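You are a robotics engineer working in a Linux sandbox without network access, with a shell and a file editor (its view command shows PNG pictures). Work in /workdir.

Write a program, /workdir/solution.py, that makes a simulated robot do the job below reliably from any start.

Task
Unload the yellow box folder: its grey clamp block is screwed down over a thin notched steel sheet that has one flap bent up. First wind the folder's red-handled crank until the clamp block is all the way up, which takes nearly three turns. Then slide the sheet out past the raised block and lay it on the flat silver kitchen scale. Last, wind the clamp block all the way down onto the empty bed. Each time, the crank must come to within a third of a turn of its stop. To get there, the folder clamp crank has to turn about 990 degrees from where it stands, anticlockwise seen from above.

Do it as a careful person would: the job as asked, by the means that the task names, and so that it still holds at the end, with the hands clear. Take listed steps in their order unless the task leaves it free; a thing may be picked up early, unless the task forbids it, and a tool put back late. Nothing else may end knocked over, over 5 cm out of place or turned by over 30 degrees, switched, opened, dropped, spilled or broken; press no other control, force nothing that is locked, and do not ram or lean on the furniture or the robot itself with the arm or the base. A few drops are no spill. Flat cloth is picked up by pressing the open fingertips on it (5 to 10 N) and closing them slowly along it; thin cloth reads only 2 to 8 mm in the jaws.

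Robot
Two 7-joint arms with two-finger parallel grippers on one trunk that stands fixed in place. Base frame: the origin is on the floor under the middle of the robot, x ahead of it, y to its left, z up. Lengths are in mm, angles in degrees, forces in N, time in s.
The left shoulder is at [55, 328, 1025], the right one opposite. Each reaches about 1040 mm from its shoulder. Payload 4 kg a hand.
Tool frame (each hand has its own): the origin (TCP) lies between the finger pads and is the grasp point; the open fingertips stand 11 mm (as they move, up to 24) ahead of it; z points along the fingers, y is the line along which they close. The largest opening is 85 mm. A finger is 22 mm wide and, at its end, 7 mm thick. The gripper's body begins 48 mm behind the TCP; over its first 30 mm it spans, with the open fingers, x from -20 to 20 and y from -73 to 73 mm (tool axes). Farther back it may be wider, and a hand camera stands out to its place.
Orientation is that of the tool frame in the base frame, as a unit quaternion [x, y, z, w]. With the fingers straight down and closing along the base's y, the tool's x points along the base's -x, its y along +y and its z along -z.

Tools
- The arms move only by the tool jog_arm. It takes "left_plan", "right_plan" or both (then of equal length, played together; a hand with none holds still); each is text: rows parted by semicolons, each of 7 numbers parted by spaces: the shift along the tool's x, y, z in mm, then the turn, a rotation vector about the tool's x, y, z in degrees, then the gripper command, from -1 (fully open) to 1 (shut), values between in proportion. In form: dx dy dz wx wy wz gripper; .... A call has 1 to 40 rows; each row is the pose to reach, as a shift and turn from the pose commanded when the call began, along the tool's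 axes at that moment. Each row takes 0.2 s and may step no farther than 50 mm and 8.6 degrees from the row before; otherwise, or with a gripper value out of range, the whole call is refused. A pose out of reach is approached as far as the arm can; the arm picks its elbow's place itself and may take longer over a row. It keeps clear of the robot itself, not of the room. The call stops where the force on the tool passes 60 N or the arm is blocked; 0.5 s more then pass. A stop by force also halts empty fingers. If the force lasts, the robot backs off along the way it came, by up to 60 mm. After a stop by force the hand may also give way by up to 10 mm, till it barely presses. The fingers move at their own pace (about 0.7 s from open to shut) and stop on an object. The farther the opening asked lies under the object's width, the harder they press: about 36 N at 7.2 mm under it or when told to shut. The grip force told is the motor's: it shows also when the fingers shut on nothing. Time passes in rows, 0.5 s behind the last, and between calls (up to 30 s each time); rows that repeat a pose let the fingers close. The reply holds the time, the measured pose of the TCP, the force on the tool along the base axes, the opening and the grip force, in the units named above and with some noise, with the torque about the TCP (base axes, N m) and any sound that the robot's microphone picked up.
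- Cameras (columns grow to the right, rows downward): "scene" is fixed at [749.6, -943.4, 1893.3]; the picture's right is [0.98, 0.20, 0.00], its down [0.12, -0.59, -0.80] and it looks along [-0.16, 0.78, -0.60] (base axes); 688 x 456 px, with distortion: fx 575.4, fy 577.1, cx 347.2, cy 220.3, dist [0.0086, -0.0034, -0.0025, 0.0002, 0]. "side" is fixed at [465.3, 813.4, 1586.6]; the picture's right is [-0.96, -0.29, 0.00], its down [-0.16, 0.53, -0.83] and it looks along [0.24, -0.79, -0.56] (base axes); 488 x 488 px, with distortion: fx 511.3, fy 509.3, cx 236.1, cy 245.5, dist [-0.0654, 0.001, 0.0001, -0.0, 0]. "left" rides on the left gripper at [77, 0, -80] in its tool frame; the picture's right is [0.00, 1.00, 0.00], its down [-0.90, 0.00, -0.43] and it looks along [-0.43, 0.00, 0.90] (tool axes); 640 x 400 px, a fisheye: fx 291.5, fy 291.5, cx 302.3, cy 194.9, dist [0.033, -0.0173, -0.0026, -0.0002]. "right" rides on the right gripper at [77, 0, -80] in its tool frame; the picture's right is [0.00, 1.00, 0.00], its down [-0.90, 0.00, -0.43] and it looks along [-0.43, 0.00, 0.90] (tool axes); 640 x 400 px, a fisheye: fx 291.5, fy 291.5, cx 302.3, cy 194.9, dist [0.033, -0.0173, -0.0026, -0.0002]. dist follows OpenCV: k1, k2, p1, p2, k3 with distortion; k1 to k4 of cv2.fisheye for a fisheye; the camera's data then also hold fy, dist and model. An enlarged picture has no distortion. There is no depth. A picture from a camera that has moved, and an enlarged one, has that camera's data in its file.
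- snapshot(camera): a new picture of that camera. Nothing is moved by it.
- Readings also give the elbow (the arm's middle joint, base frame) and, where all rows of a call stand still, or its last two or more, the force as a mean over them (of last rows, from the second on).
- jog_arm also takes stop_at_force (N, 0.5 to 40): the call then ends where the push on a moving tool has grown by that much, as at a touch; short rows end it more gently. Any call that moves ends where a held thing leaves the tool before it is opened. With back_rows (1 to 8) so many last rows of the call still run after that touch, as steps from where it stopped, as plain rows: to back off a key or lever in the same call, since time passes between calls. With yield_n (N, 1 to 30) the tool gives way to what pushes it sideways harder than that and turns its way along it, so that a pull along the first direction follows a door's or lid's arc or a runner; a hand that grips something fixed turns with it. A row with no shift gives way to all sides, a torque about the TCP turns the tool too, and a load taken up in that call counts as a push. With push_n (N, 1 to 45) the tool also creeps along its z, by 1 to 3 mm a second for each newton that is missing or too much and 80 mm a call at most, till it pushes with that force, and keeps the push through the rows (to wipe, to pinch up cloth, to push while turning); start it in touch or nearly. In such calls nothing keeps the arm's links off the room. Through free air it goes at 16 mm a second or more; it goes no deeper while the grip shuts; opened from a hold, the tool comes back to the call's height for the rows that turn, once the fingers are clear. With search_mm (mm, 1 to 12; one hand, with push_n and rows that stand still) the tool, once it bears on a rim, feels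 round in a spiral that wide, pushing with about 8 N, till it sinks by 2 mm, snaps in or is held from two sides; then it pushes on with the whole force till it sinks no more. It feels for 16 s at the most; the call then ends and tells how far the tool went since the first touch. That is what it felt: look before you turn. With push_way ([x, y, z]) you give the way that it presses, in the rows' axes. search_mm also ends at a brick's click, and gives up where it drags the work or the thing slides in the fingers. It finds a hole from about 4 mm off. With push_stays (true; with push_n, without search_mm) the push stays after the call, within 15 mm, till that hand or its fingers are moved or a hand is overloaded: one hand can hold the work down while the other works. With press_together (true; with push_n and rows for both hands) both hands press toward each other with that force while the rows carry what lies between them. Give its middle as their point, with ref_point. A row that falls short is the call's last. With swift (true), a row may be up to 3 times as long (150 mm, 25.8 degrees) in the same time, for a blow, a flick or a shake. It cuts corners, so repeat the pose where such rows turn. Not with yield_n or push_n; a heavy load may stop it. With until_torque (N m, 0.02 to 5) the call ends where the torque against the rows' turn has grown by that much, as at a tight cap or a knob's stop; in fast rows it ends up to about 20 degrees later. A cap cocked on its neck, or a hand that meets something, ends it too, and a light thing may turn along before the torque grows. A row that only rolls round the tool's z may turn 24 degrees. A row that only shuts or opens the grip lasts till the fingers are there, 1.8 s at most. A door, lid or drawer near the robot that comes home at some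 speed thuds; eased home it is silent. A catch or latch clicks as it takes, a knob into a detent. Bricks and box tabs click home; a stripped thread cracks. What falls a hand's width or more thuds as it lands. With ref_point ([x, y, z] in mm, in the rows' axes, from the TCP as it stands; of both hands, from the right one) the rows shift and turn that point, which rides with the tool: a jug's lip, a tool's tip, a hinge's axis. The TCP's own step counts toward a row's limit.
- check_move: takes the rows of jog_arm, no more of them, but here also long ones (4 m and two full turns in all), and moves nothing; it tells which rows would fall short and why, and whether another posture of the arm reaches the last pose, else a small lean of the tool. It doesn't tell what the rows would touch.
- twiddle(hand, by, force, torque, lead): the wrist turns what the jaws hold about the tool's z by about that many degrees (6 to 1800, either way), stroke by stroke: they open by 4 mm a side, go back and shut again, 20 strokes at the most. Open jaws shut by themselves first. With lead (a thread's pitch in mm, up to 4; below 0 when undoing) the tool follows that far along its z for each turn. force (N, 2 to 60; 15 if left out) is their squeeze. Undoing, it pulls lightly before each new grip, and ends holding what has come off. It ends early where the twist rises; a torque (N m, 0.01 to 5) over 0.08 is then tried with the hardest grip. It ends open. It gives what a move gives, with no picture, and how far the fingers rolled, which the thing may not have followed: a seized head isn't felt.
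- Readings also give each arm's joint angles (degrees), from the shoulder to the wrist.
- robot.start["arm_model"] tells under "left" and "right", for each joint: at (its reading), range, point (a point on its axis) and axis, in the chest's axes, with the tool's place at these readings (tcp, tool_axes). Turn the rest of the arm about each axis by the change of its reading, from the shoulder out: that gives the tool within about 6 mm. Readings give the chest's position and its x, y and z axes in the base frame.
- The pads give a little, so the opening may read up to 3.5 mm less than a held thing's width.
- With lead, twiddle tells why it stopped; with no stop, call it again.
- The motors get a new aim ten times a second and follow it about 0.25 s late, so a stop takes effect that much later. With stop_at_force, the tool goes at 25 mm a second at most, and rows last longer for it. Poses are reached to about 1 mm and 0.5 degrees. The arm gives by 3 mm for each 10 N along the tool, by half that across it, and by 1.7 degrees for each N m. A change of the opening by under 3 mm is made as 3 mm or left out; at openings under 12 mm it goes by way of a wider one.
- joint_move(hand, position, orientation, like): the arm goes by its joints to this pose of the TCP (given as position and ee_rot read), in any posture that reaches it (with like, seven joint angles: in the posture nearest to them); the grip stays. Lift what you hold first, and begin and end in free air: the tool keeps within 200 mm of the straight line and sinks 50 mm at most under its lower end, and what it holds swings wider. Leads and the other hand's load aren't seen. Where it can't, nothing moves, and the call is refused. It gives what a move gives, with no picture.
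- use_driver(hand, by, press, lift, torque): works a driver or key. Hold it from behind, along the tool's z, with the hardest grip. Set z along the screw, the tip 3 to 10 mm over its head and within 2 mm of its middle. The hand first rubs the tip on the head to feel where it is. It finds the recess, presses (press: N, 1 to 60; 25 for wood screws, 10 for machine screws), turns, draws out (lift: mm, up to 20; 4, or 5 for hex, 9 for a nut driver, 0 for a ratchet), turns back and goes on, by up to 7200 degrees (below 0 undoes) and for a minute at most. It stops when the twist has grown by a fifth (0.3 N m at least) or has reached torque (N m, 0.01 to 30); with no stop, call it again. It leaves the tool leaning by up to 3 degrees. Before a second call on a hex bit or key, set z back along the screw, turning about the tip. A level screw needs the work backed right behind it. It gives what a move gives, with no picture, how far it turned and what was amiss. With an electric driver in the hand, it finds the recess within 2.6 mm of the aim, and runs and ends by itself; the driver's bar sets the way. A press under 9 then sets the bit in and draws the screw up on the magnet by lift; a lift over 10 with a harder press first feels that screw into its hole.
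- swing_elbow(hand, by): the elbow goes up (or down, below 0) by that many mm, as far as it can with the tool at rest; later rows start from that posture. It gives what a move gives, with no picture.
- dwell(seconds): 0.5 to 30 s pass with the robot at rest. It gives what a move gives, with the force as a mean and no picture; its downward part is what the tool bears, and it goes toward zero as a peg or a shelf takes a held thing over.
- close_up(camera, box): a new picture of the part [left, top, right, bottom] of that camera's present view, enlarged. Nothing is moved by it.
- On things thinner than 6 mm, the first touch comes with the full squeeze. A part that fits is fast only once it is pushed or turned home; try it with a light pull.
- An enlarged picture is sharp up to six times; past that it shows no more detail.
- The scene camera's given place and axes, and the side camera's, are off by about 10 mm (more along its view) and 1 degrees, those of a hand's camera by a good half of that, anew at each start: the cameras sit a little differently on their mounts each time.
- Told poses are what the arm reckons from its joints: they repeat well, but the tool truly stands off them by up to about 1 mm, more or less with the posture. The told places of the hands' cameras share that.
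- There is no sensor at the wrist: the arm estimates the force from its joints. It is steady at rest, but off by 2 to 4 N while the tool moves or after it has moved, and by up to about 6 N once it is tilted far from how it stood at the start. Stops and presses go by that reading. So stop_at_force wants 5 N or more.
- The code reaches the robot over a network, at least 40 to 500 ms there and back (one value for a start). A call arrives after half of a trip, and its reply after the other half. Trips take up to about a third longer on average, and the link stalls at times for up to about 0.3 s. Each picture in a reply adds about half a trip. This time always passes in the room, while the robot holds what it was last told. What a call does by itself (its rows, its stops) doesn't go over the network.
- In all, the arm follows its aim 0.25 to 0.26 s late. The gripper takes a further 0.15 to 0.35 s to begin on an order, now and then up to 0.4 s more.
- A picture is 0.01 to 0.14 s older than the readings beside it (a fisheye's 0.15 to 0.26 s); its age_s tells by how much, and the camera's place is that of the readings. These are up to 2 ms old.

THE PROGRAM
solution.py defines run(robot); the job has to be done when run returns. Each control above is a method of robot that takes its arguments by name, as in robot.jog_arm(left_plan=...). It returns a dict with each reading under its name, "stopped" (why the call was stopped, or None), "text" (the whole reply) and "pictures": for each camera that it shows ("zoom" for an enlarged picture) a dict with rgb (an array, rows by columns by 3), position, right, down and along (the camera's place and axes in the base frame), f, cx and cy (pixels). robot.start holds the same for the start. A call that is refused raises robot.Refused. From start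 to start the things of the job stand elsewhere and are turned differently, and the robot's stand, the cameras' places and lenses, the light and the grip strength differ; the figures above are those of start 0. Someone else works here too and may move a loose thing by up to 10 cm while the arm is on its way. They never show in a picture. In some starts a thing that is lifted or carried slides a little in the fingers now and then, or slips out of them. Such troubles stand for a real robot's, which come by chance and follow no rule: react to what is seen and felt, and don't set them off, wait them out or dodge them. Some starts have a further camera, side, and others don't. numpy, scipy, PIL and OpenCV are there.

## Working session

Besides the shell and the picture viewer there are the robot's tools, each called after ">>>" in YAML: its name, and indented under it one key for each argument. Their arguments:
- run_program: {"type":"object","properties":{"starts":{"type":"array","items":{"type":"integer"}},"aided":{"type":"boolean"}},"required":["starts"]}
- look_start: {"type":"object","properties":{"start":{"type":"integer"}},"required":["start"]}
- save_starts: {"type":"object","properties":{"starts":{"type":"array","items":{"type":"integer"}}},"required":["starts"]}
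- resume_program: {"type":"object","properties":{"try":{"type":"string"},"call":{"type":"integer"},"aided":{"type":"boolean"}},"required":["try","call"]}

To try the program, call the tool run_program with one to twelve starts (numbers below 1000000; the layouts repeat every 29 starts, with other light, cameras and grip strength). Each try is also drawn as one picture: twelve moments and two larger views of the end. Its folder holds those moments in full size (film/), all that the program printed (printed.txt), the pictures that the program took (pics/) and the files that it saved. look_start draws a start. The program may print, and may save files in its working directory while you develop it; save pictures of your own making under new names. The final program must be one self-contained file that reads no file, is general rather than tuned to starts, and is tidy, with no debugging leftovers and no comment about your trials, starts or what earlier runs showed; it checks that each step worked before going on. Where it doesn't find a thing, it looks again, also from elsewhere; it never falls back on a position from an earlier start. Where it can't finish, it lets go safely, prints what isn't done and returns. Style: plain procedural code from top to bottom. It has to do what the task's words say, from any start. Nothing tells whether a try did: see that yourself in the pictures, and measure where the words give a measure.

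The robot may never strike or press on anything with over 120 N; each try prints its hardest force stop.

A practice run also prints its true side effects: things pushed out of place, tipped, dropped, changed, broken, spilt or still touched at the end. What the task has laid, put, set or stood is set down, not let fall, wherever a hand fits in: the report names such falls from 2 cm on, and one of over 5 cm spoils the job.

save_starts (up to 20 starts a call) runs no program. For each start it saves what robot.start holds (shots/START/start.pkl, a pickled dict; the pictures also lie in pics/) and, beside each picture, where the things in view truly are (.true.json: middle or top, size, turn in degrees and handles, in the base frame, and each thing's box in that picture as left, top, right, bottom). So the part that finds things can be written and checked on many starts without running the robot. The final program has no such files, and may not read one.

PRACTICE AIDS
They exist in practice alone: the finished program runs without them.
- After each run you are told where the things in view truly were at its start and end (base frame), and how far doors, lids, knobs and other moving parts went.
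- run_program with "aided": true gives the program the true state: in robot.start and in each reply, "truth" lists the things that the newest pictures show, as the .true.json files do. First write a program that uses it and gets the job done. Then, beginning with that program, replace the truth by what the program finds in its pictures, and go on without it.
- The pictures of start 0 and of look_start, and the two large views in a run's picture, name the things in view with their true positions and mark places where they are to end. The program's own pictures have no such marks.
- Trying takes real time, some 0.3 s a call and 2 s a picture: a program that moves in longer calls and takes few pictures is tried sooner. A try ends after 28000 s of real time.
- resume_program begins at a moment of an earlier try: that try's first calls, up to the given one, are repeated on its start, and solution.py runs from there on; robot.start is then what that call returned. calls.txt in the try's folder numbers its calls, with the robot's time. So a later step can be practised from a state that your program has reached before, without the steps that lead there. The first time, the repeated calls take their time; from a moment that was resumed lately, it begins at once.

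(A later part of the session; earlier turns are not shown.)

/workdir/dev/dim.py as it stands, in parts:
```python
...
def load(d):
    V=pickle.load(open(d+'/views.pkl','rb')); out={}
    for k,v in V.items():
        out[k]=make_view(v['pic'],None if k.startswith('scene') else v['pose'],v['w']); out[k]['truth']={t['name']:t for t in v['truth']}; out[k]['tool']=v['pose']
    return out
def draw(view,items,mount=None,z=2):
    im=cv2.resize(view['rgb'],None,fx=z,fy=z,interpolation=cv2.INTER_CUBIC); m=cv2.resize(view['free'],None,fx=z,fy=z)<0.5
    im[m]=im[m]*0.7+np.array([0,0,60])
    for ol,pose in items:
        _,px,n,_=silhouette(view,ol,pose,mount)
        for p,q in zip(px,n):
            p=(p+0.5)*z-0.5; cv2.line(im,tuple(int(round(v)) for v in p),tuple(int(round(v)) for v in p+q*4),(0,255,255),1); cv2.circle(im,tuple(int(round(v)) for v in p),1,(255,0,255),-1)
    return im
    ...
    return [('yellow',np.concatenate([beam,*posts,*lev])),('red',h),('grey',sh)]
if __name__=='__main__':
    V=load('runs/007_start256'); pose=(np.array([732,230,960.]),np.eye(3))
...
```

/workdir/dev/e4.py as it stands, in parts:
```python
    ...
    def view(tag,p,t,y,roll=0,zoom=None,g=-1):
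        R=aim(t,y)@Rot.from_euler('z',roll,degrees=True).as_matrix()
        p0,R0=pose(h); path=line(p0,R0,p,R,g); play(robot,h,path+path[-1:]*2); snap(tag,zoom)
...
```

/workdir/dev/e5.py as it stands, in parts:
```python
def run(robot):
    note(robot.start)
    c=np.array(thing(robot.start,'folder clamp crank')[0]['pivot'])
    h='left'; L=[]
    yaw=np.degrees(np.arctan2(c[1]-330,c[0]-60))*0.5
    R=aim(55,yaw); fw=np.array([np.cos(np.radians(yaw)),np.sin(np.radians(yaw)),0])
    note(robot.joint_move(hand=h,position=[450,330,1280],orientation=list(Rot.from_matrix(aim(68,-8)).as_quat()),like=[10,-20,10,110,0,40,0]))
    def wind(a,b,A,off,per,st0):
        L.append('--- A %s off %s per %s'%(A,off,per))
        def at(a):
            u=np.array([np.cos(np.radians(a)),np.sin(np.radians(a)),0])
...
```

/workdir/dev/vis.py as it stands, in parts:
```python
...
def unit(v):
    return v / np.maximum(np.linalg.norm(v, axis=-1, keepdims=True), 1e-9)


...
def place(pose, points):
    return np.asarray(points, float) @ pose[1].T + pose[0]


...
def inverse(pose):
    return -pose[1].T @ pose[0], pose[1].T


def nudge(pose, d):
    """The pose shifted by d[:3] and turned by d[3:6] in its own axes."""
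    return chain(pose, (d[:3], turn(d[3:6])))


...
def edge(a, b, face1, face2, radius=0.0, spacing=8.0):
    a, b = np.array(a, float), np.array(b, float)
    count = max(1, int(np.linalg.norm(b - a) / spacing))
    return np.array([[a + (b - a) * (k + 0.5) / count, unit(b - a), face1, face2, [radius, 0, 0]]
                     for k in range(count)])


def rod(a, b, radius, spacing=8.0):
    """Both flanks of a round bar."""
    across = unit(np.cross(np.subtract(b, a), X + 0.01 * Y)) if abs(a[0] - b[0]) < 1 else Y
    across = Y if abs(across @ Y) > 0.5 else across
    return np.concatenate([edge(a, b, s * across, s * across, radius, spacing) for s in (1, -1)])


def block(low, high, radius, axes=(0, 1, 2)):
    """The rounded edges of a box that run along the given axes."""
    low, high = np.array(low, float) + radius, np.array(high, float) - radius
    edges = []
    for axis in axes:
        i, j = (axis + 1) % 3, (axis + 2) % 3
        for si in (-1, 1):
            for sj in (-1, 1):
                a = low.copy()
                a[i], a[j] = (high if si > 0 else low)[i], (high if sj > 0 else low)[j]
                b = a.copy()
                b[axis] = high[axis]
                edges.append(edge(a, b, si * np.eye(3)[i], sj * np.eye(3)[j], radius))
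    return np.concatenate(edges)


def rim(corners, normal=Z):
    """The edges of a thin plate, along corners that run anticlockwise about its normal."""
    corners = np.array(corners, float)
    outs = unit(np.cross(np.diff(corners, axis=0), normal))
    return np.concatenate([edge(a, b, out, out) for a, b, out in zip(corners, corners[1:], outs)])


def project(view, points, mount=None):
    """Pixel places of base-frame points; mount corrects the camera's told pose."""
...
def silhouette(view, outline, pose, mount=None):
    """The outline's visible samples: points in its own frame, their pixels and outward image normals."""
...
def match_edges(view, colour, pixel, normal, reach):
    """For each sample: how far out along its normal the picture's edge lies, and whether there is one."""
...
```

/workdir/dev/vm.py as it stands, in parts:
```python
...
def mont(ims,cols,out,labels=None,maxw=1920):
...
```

View /workdir/pics/a.png

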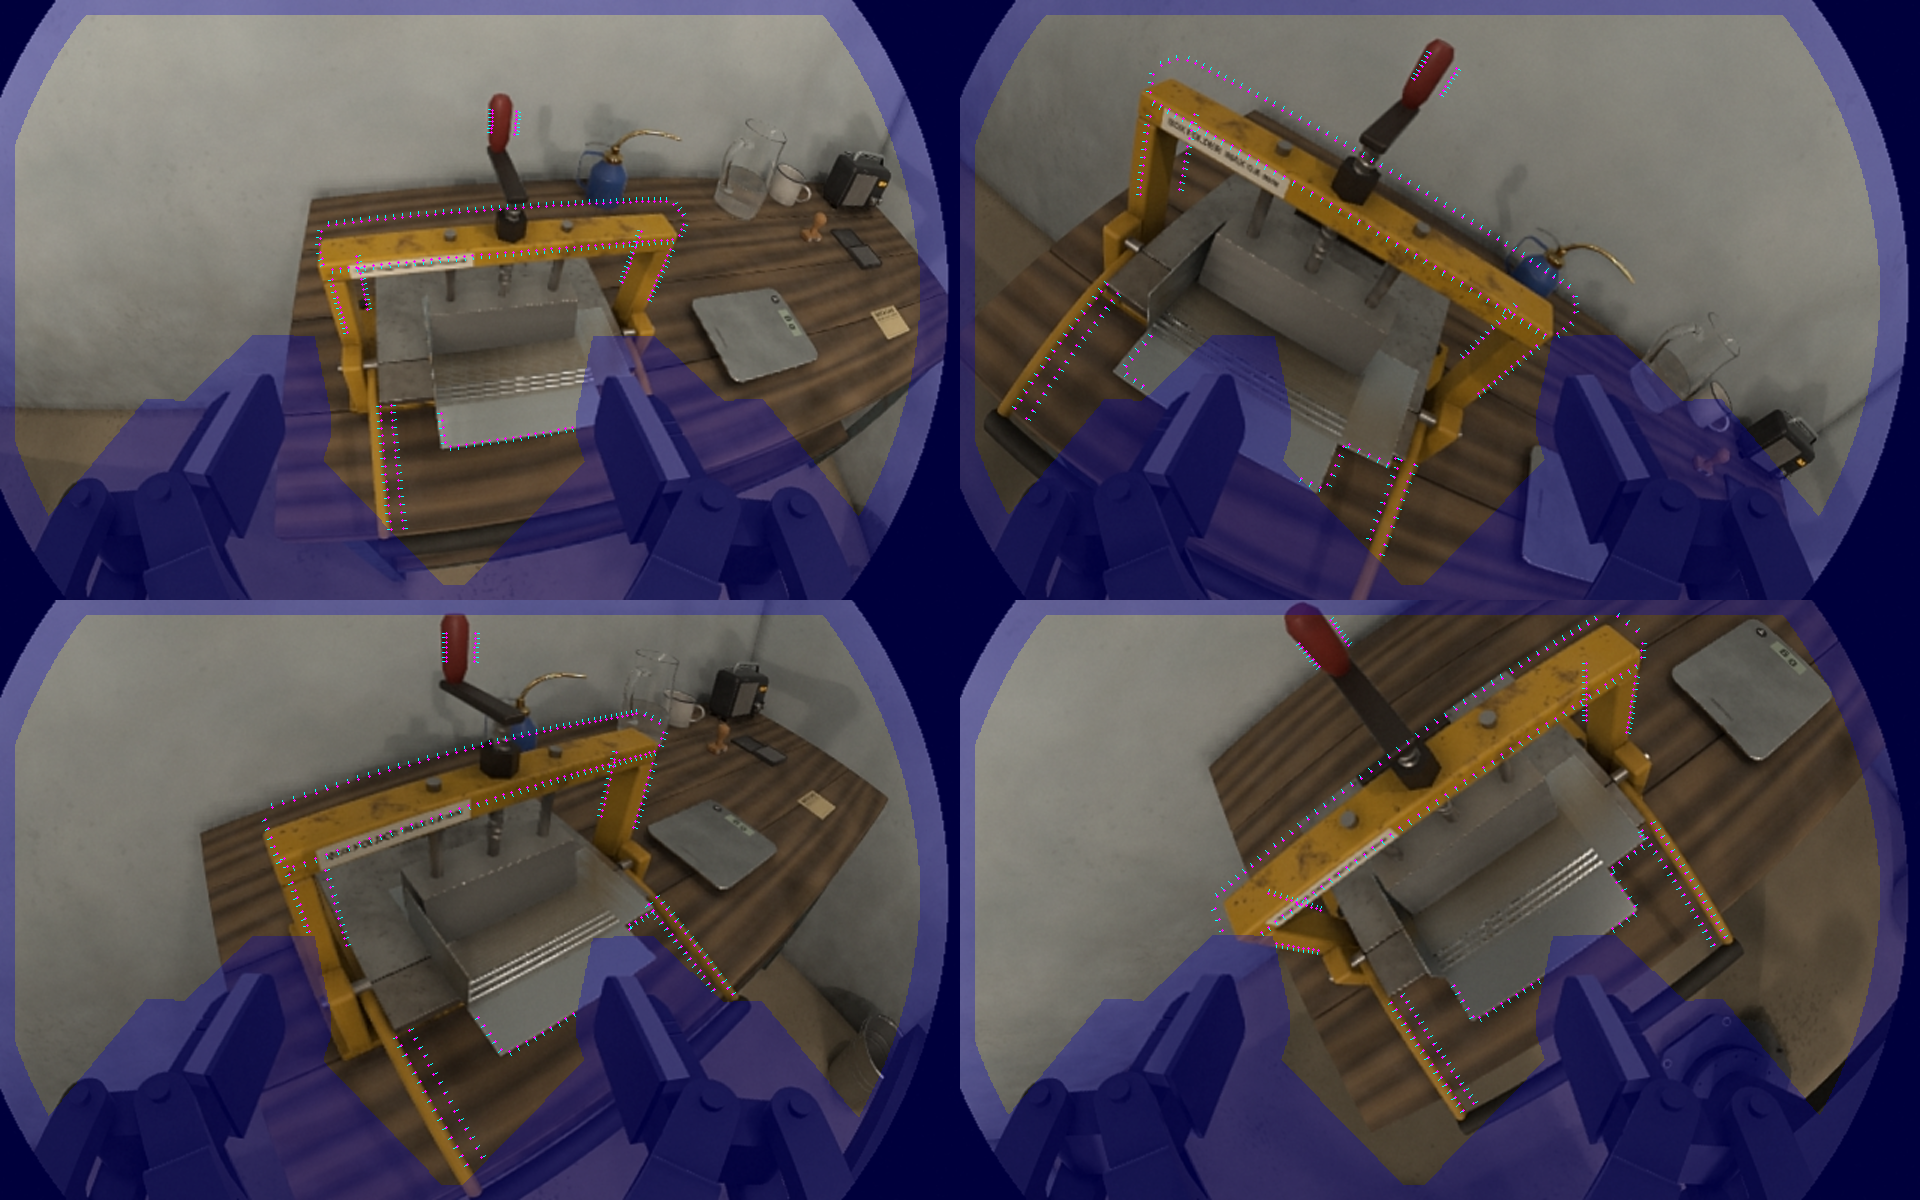

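View /workdir/pics/b.png

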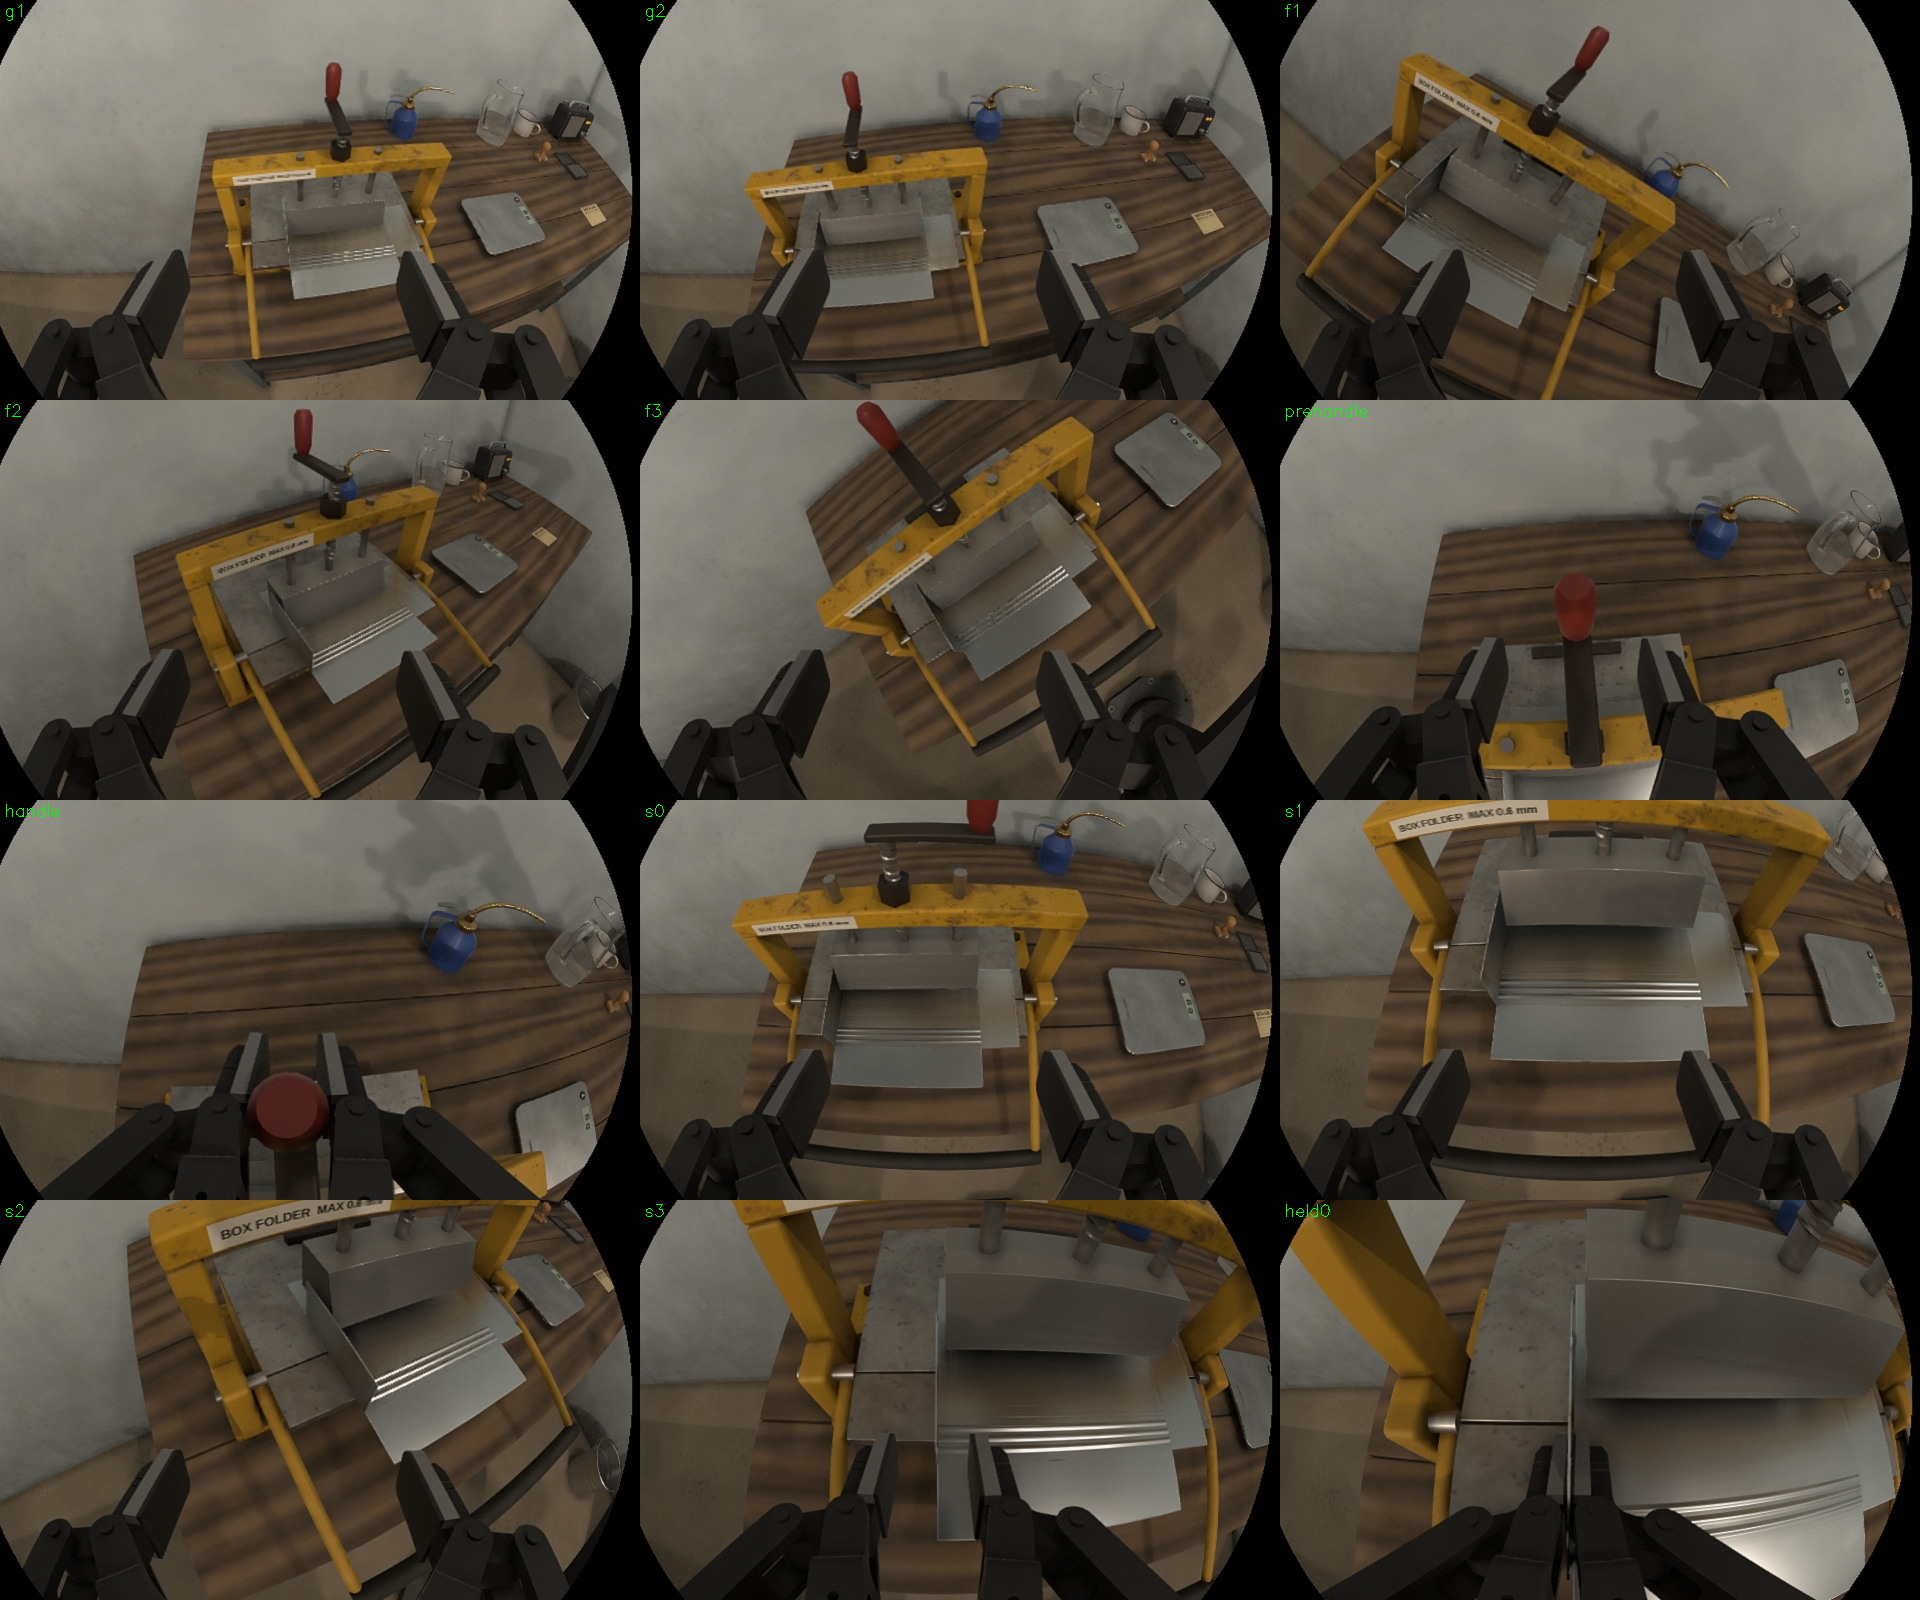

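View /workdir/pics/c.png

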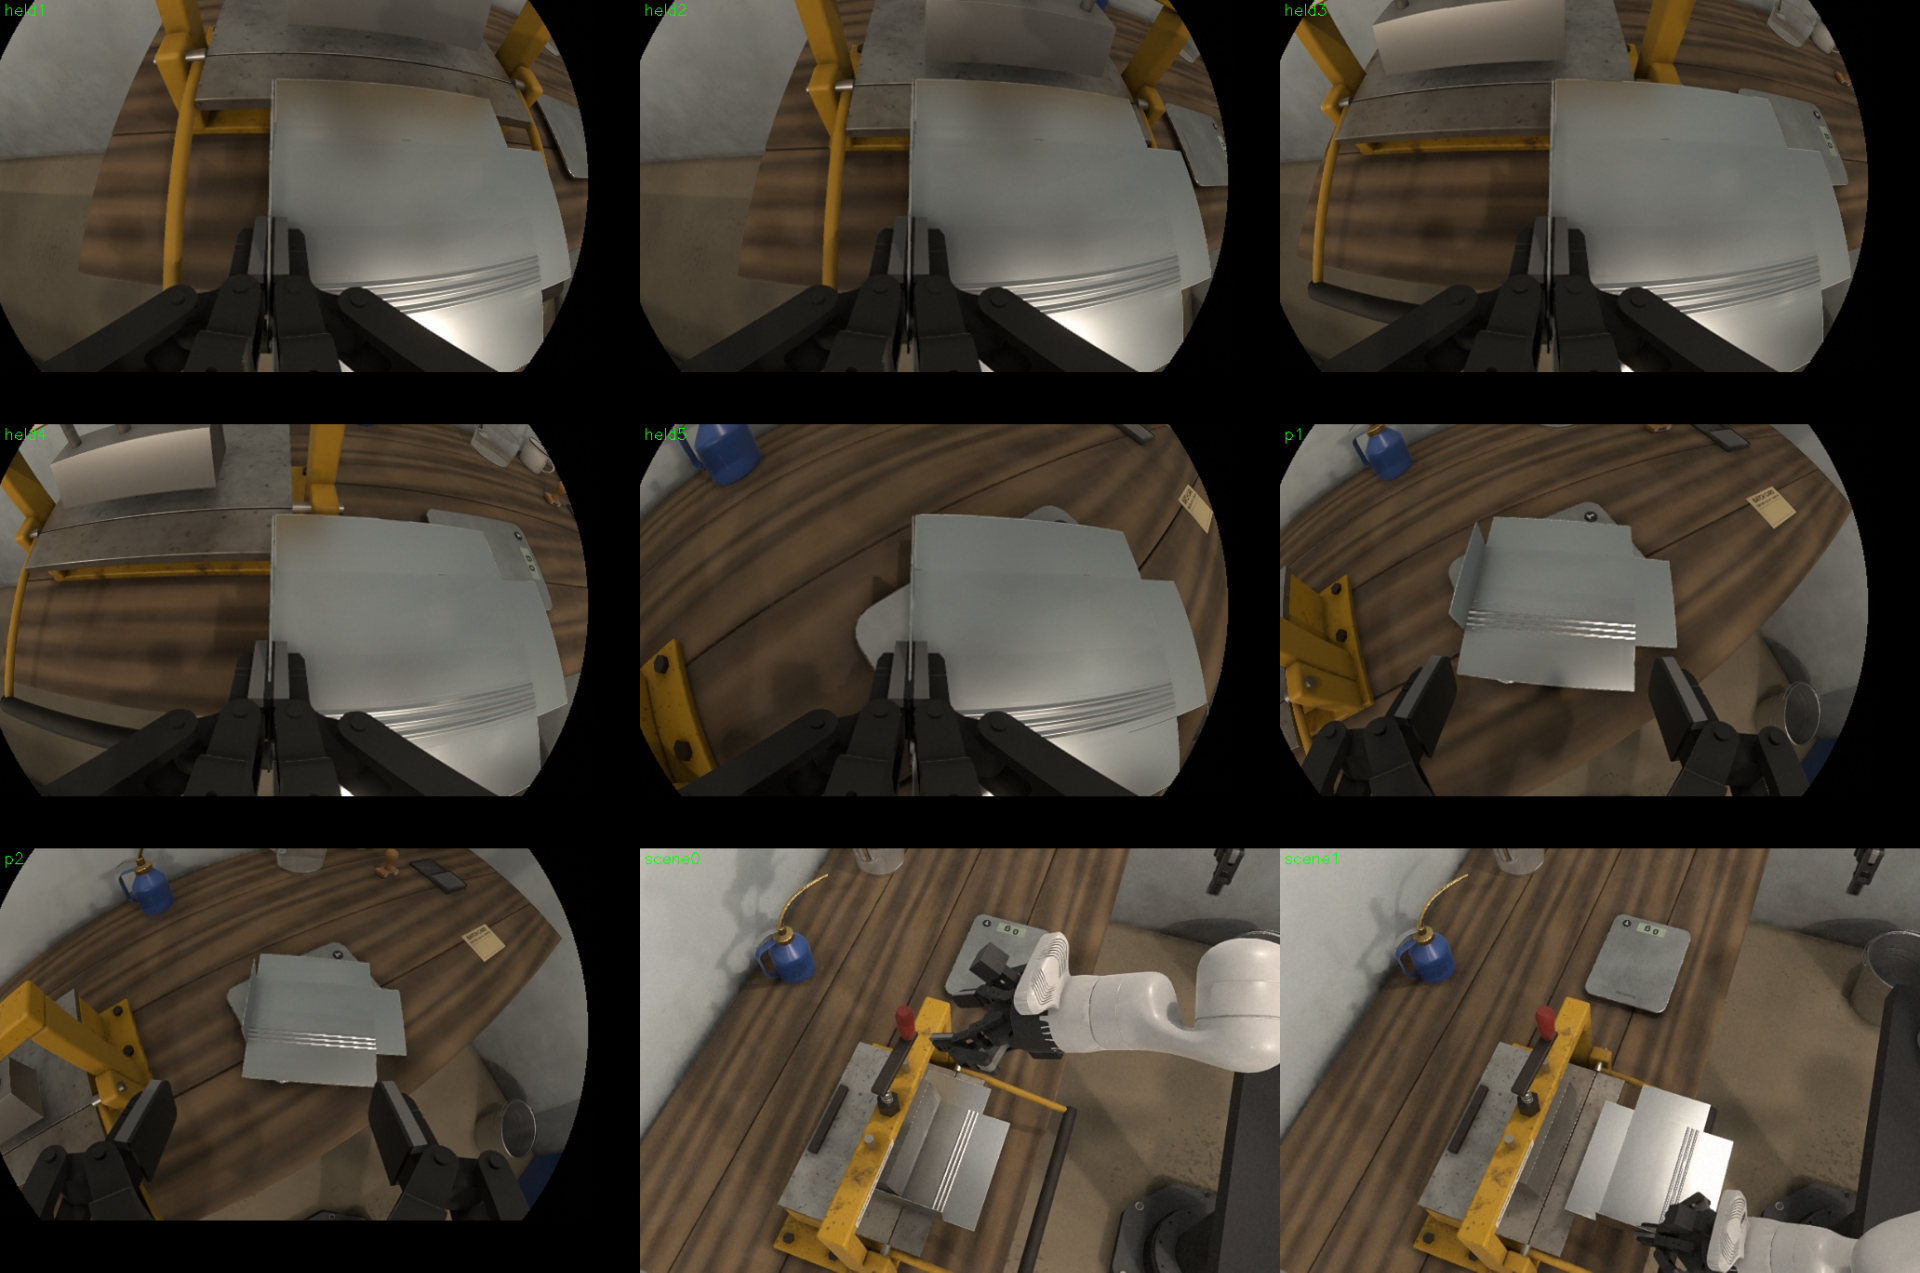

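```bash
cd /workdir; python - <<'E'
import re
s=open('dev/vis.py').read()
old=s[s.index("def rod("):s.index("def block(")]
new='''def rod(a, b, radius, spacing=8.0):
    """Both flanks of a round bar that is seen from the side of -x or from above."""
    return np.concatenate([edge(a, b, side, side, radius, spacing) for side in (Y, -Y)])


'''
s=s.replace(old,new)
open('dev/vis.py','w').write(s)
E
cat > dev/fm.py <<'E'
import sys; sys.path.insert(0,'/workdir/dev')
from dim import *
import glob
# finger silhouettes: median picture over views with same opening
for key,sel in (('open',['g1','g2','f1','f2','f3','s0','s1','s2','p1','p2']),('shut',['held1','held2','held3','held4','held5'])):
  ims=[]
  for d in sorted(glob.glob('runs/007_*'))[:6]:
    V=load(d); a=np.array([V[k]['rgb'] for k in sel]).astype(float)
    m=a.max(0).max(-1); im=np.dstack([np.clip(m*2,0,255)]*3).astype(np.uint8)
    c,_=cv2.findContours(V[sel[0]]['free'].astype(np.uint8),cv2.RETR_LIST,cv2.CHAIN_APPROX_NONE); cv2.drawContours(im,c,-1,(255,0,0),1)
    ims.append(im); print(d,V[sel[0]]['centre'],V[sel[0]]['focal'])
  mont(ims,3,'pics/%s.png'%key)
E
python dev/fm.py
```

```text
runs/007_start101 [302.3 194.9] [291.5 291.5]
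runs/007_start132 [302.3 194.9] [291.5 291.5]
runs/007_start163 [302.3 194.9] [291.5 291.5]
runs/007_start194 [302.3 194.9] [291.5 291.5]
runs/007_start225 [302.3 194.9] [291.5 291.5]
runs/007_start256 [302.3 194.9] [291.5 291.5]
runs/007_start101 [302.3 194.9] [291.5 291.5]
runs/007_start132 [302.3 194.9] [291.5 291.5]
runs/007_start163 [302.3 194.9] [291.5 291.5]
runs/007_start194 [302.3 194.9] [291.5 291.5]
runs/007_start225 [302.3 194.9] [291.5 291.5]
runs/007_start256 [302.3 194.9] [291.5 291.5]
```

View /workdir/pics/open.png

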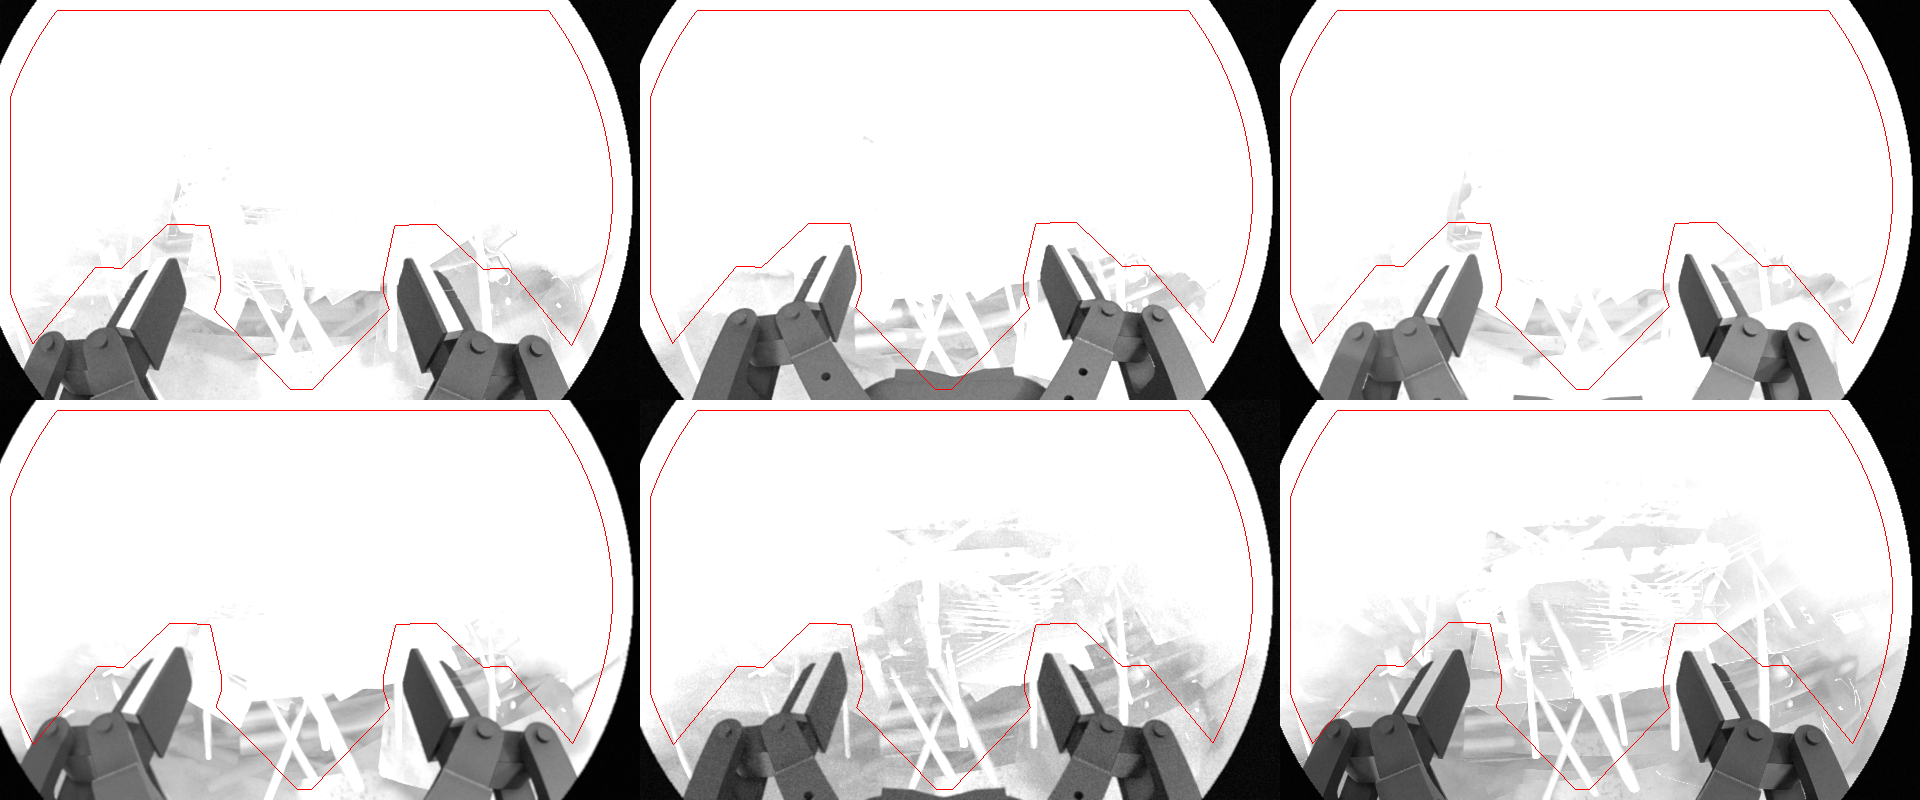

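View /workdir/pics/shut.png

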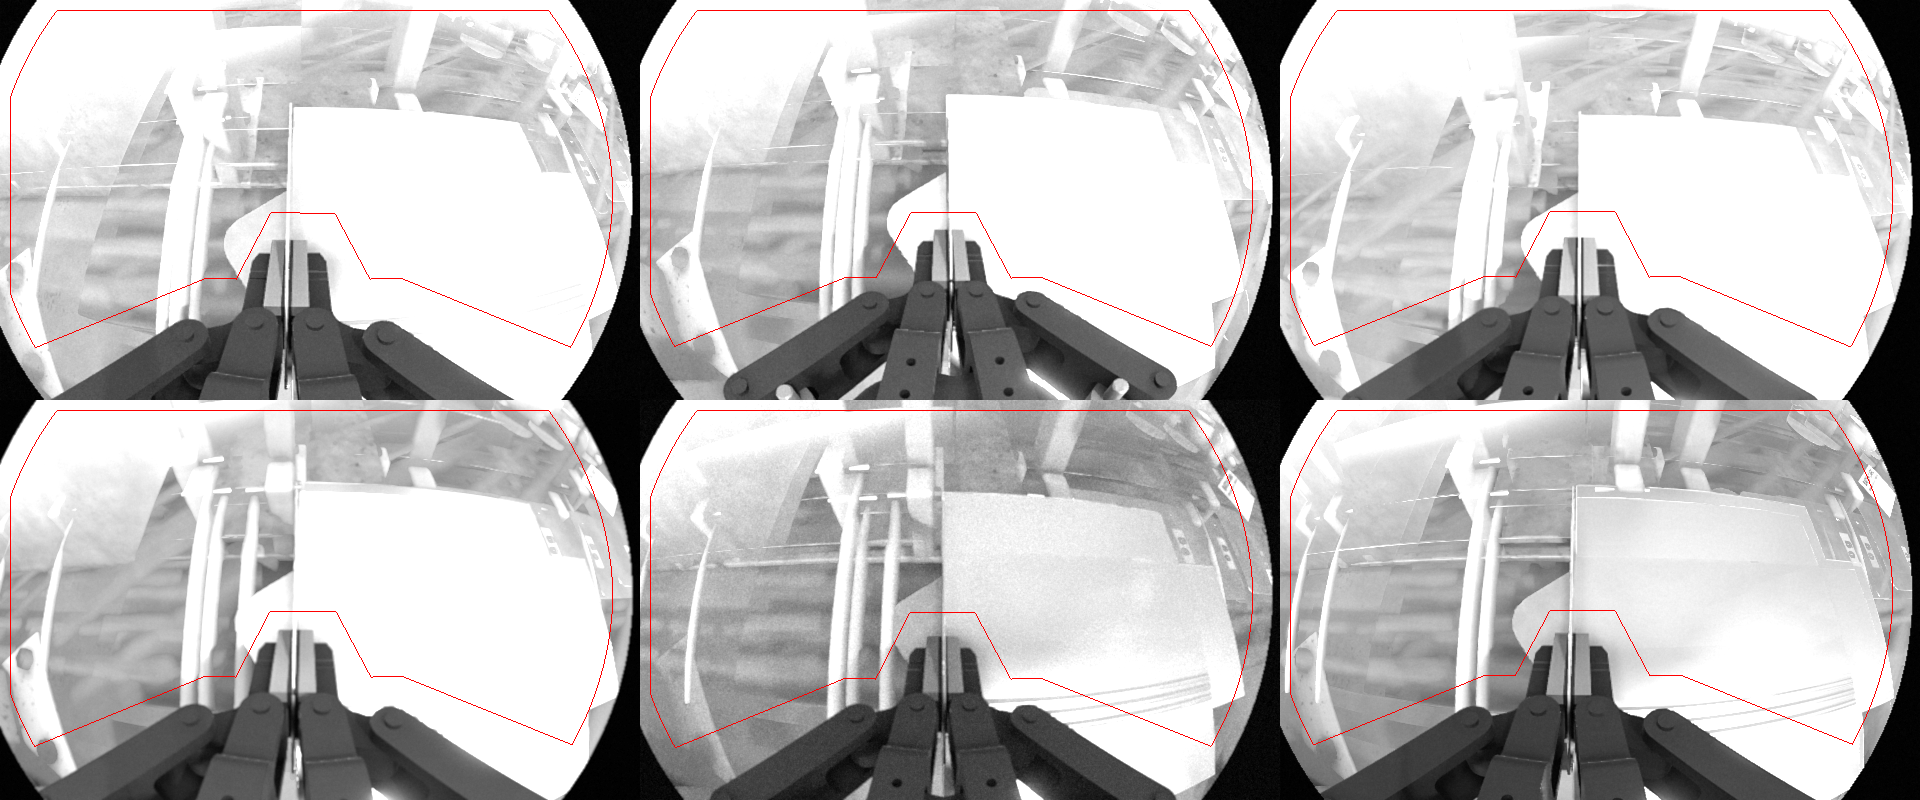

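```bash
cd /workdir; cat > dev/dim2.py <<'E'
import sys; sys.path.insert(0,'/workdir/dev')
import vis
from dim import *
def edge_fixed(a,b,f1,f2,radius=0.0,spacing=8.0):
    a,b=np.array(a,float),np.array(b,float); L=np.linalg.norm(b-a)
    count=4 if L<60 else 12 if L<250 else 40
    return np.array([[a+(b-a)*(k+0.5)/count,unit(b-a),f1,f2,[radius,0,0]] for k in range(count)])
vis.edge=edge_fixed
D=dict(bx=18,bxc=0,by=190,bz0=116,bz1=146,px=18,py0=162,py1=186,ly=162,lz0=-5,lz1=-33,lr=6,hr=12,hx=73,sw=90,sx=-153,sz=1,ex=-107,ey=-136,byc=0)
def models(d):
    beam=block([d['bxc']-d['bx'],d['byc']-d['by'],d['bz0']],[d['bxc']+d['bx'],d['byc']+d['by'],d['bz1']],2)
    posts=[block([d['bxc']-d['px'],d['byc']+min(s*d['py0'],s*d['py1']),25],[d['bxc']+d['px'],d['byc']+max(s*d['py0'],s*d['py1']),110],2,(2,)) for s in (1,-1)]
    lev=[rod([-90,d['byc']+s*d['ly'],d['lz0']],[-230,d['byc']+s*d['ly'],d['lz1']],d['lr']) for s in (1,-1)]
    h=rod([d['hx'],0,225],[d['hx'],0,245],d['hr'],4)
    z=d['sz']
    sh=rim([[-110,d['sw'],1],[d['sx'],d['sw'],z],[d['sx'],-d['sw'],z],[d['ex'],-d['sw'],1],[d['ex'],d['ey'],1],[-92,d['ey'],1]])
    return [('yellow',np.concatenate([beam,*posts,*lev])),('red',h),('grey',sh)]
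def pix(view,ol,pose,mount):
    eye=place(inverse(pose),nudge(view['pose'],mount)[0]); point,along=ol[:,0],ol[:,1]
    out=unit(np.cross(along,point-eye)); out*=np.where(np.sum(out*(ol[:,2]+ol[:,3]),1)<0,-1,1)[:,None]
    return project(view,place(pose,point+out*ol[:,4,:1]),mount)
if __name__=='__main__':
    data=[]
    for dname in sorted(glob.glob('runs/007_*')):
        V=load(dname); c=np.array(V['g1']['truth']['folder clamp crank']['pivot']); data.append(([V[k] for k in ('g1','g2','f1','f2','f3')],(c-[0,0,162],np.eye(3))))
    names=list(D); x=np.array([D[k] for k in names],float); M=np.zeros((len(data),6))
    for reach in (14,10,7,5,3,3,2,2):
        mod=models(dict(zip(names,x))); dm=[models(dict(zip(names,x+0.01*np.eye(len(x))[i]))) for i in range(len(x))]
        A=[];b=[]
        for s,(views,pose) in enumerate(data):
            for v in views:
                for j,(col,ol) in enumerate(mod):
                    _,px,n,idx=silhouette(v,ol,pose,M[s])
                    if len(idx)==0: continue
                    off,ok=match_edges(v,col,px,n,reach); idx=idx[ok]; px=px[ok]; n=n[ok]; off=off[ok]
                    if len(idx)==0: continue
                    J=np.zeros((len(idx),len(x)+M.size))
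                    for i in range(len(x)): J[:,i]=np.sum((pix(v,dm[i][j][1][idx],pose,M[s])-px)*n,1)/0.01
                    for i in range(6): J[:,len(x)+6*s+i]=np.sum((pix(v,ol[idx],pose,M[s]+0.001*np.eye(6)[i])-px)*n,1)/0.001
                    A.append(J); b.append(off)
        A=np.concatenate(A); b=np.concatenate(b); P=np.diag(np.r_[np.ones(len(x))/10,np.tile([1/5.]*3+[1/0.6]*3,len(data))])*2; pb=-P@np.r_[x*0,M.ravel()]
        d=np.zeros(A.shape[1])
        for it in range(10):
            r=b-A@d; w=1/np.sqrt(1+(r/(reach/5))**2); d=np.linalg.lstsq(np.r_[A*w[:,None],P],np.r_[b*w,pb],rcond=None)[0]
        x+=d[:len(x)]; M+=d[len(x):].reshape(-1,6); print(reach,len(b),np.median(abs(r)).round(2))
    print(dict(zip(names,x.round(1).tolist()))); print(M.round(2))
    pickle.dump(dict(zip(sorted(glob.glob('runs/007_*')),M)),open('dev/mounts.pkl','wb'))
    views,pose=data[5]; mont([draw(v,[(m,pose) for c,m in models(dict(zip(names,x)))],M[5],z=1.5) for v in (views[0],*views[2:])],2,'pics/a.png')
E
time python dev/dim2.py
```

```text
14 9391 0.5
10 9004 0.44
7 8682 0.42
5 8384 0.39
3 8240 0.37
3 8242 0.37
2 8189 0.38
2 8177 0.38
{'bx': 19.5, 'bxc': -0.4, 'by': 190.2, 'bz0': 116.4, 'bz1': 141.2, 'px': 19.6, 'py0': 167.6, 'py1': 190.2, 'ly': 157.7, 'lz0': -7.0, 'lz1': -31.8, 'lr': 6.8, 'hr': 10.3, 'hx': 72.6, 'sw': 91.3, 'sx': -155.7, 'sz': 0.2, 'ex': -108.5, 'ey': -139.2, 'byc': -0.1}
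[[ 7.390e+00  1.210e+00  7.000e+00  5.000e-02  2.700e-01  4.400e-01]
 [-3.490e+00  1.400e-01 -1.219e+01 -3.000e-02  3.600e-01  9.000e-02]
 [ 1.760e+00 -2.600e-01 -2.470e+00  3.100e-01 -1.000e-01  3.700e-01]
 [ 3.610e+00  2.510e+00  6.810e+00 -1.700e-01 -7.100e-01  8.000e-02]
 [ 7.900e-01  1.130e+00 -5.800e+00  9.000e-02  1.200e-01 -1.400e-01]
 [ 5.160e+00  2.150e+00  3.880e+00  1.100e-01 -3.000e-02  5.000e-02]
 [-9.900e-01 -4.420e+00 -1.015e+01 -2.800e-01  3.400e-01  2.600e-01]
 [ 3.130e+00 -3.410e+00  1.707e+01 -1.900e-01  5.000e-01  1.140e+00]
 [ 1.460e+00  1.700e+00  3.640e+00 -5.400e-01 -1.000e-02 -2.000e-01]
 [ 1.960e+00  2.700e+00 -2.630e+00  1.300e-01 -9.000e-02 -1.000e-02]]
real	0m7.153s
user	0m9.195s
sys	0m0.495s
```

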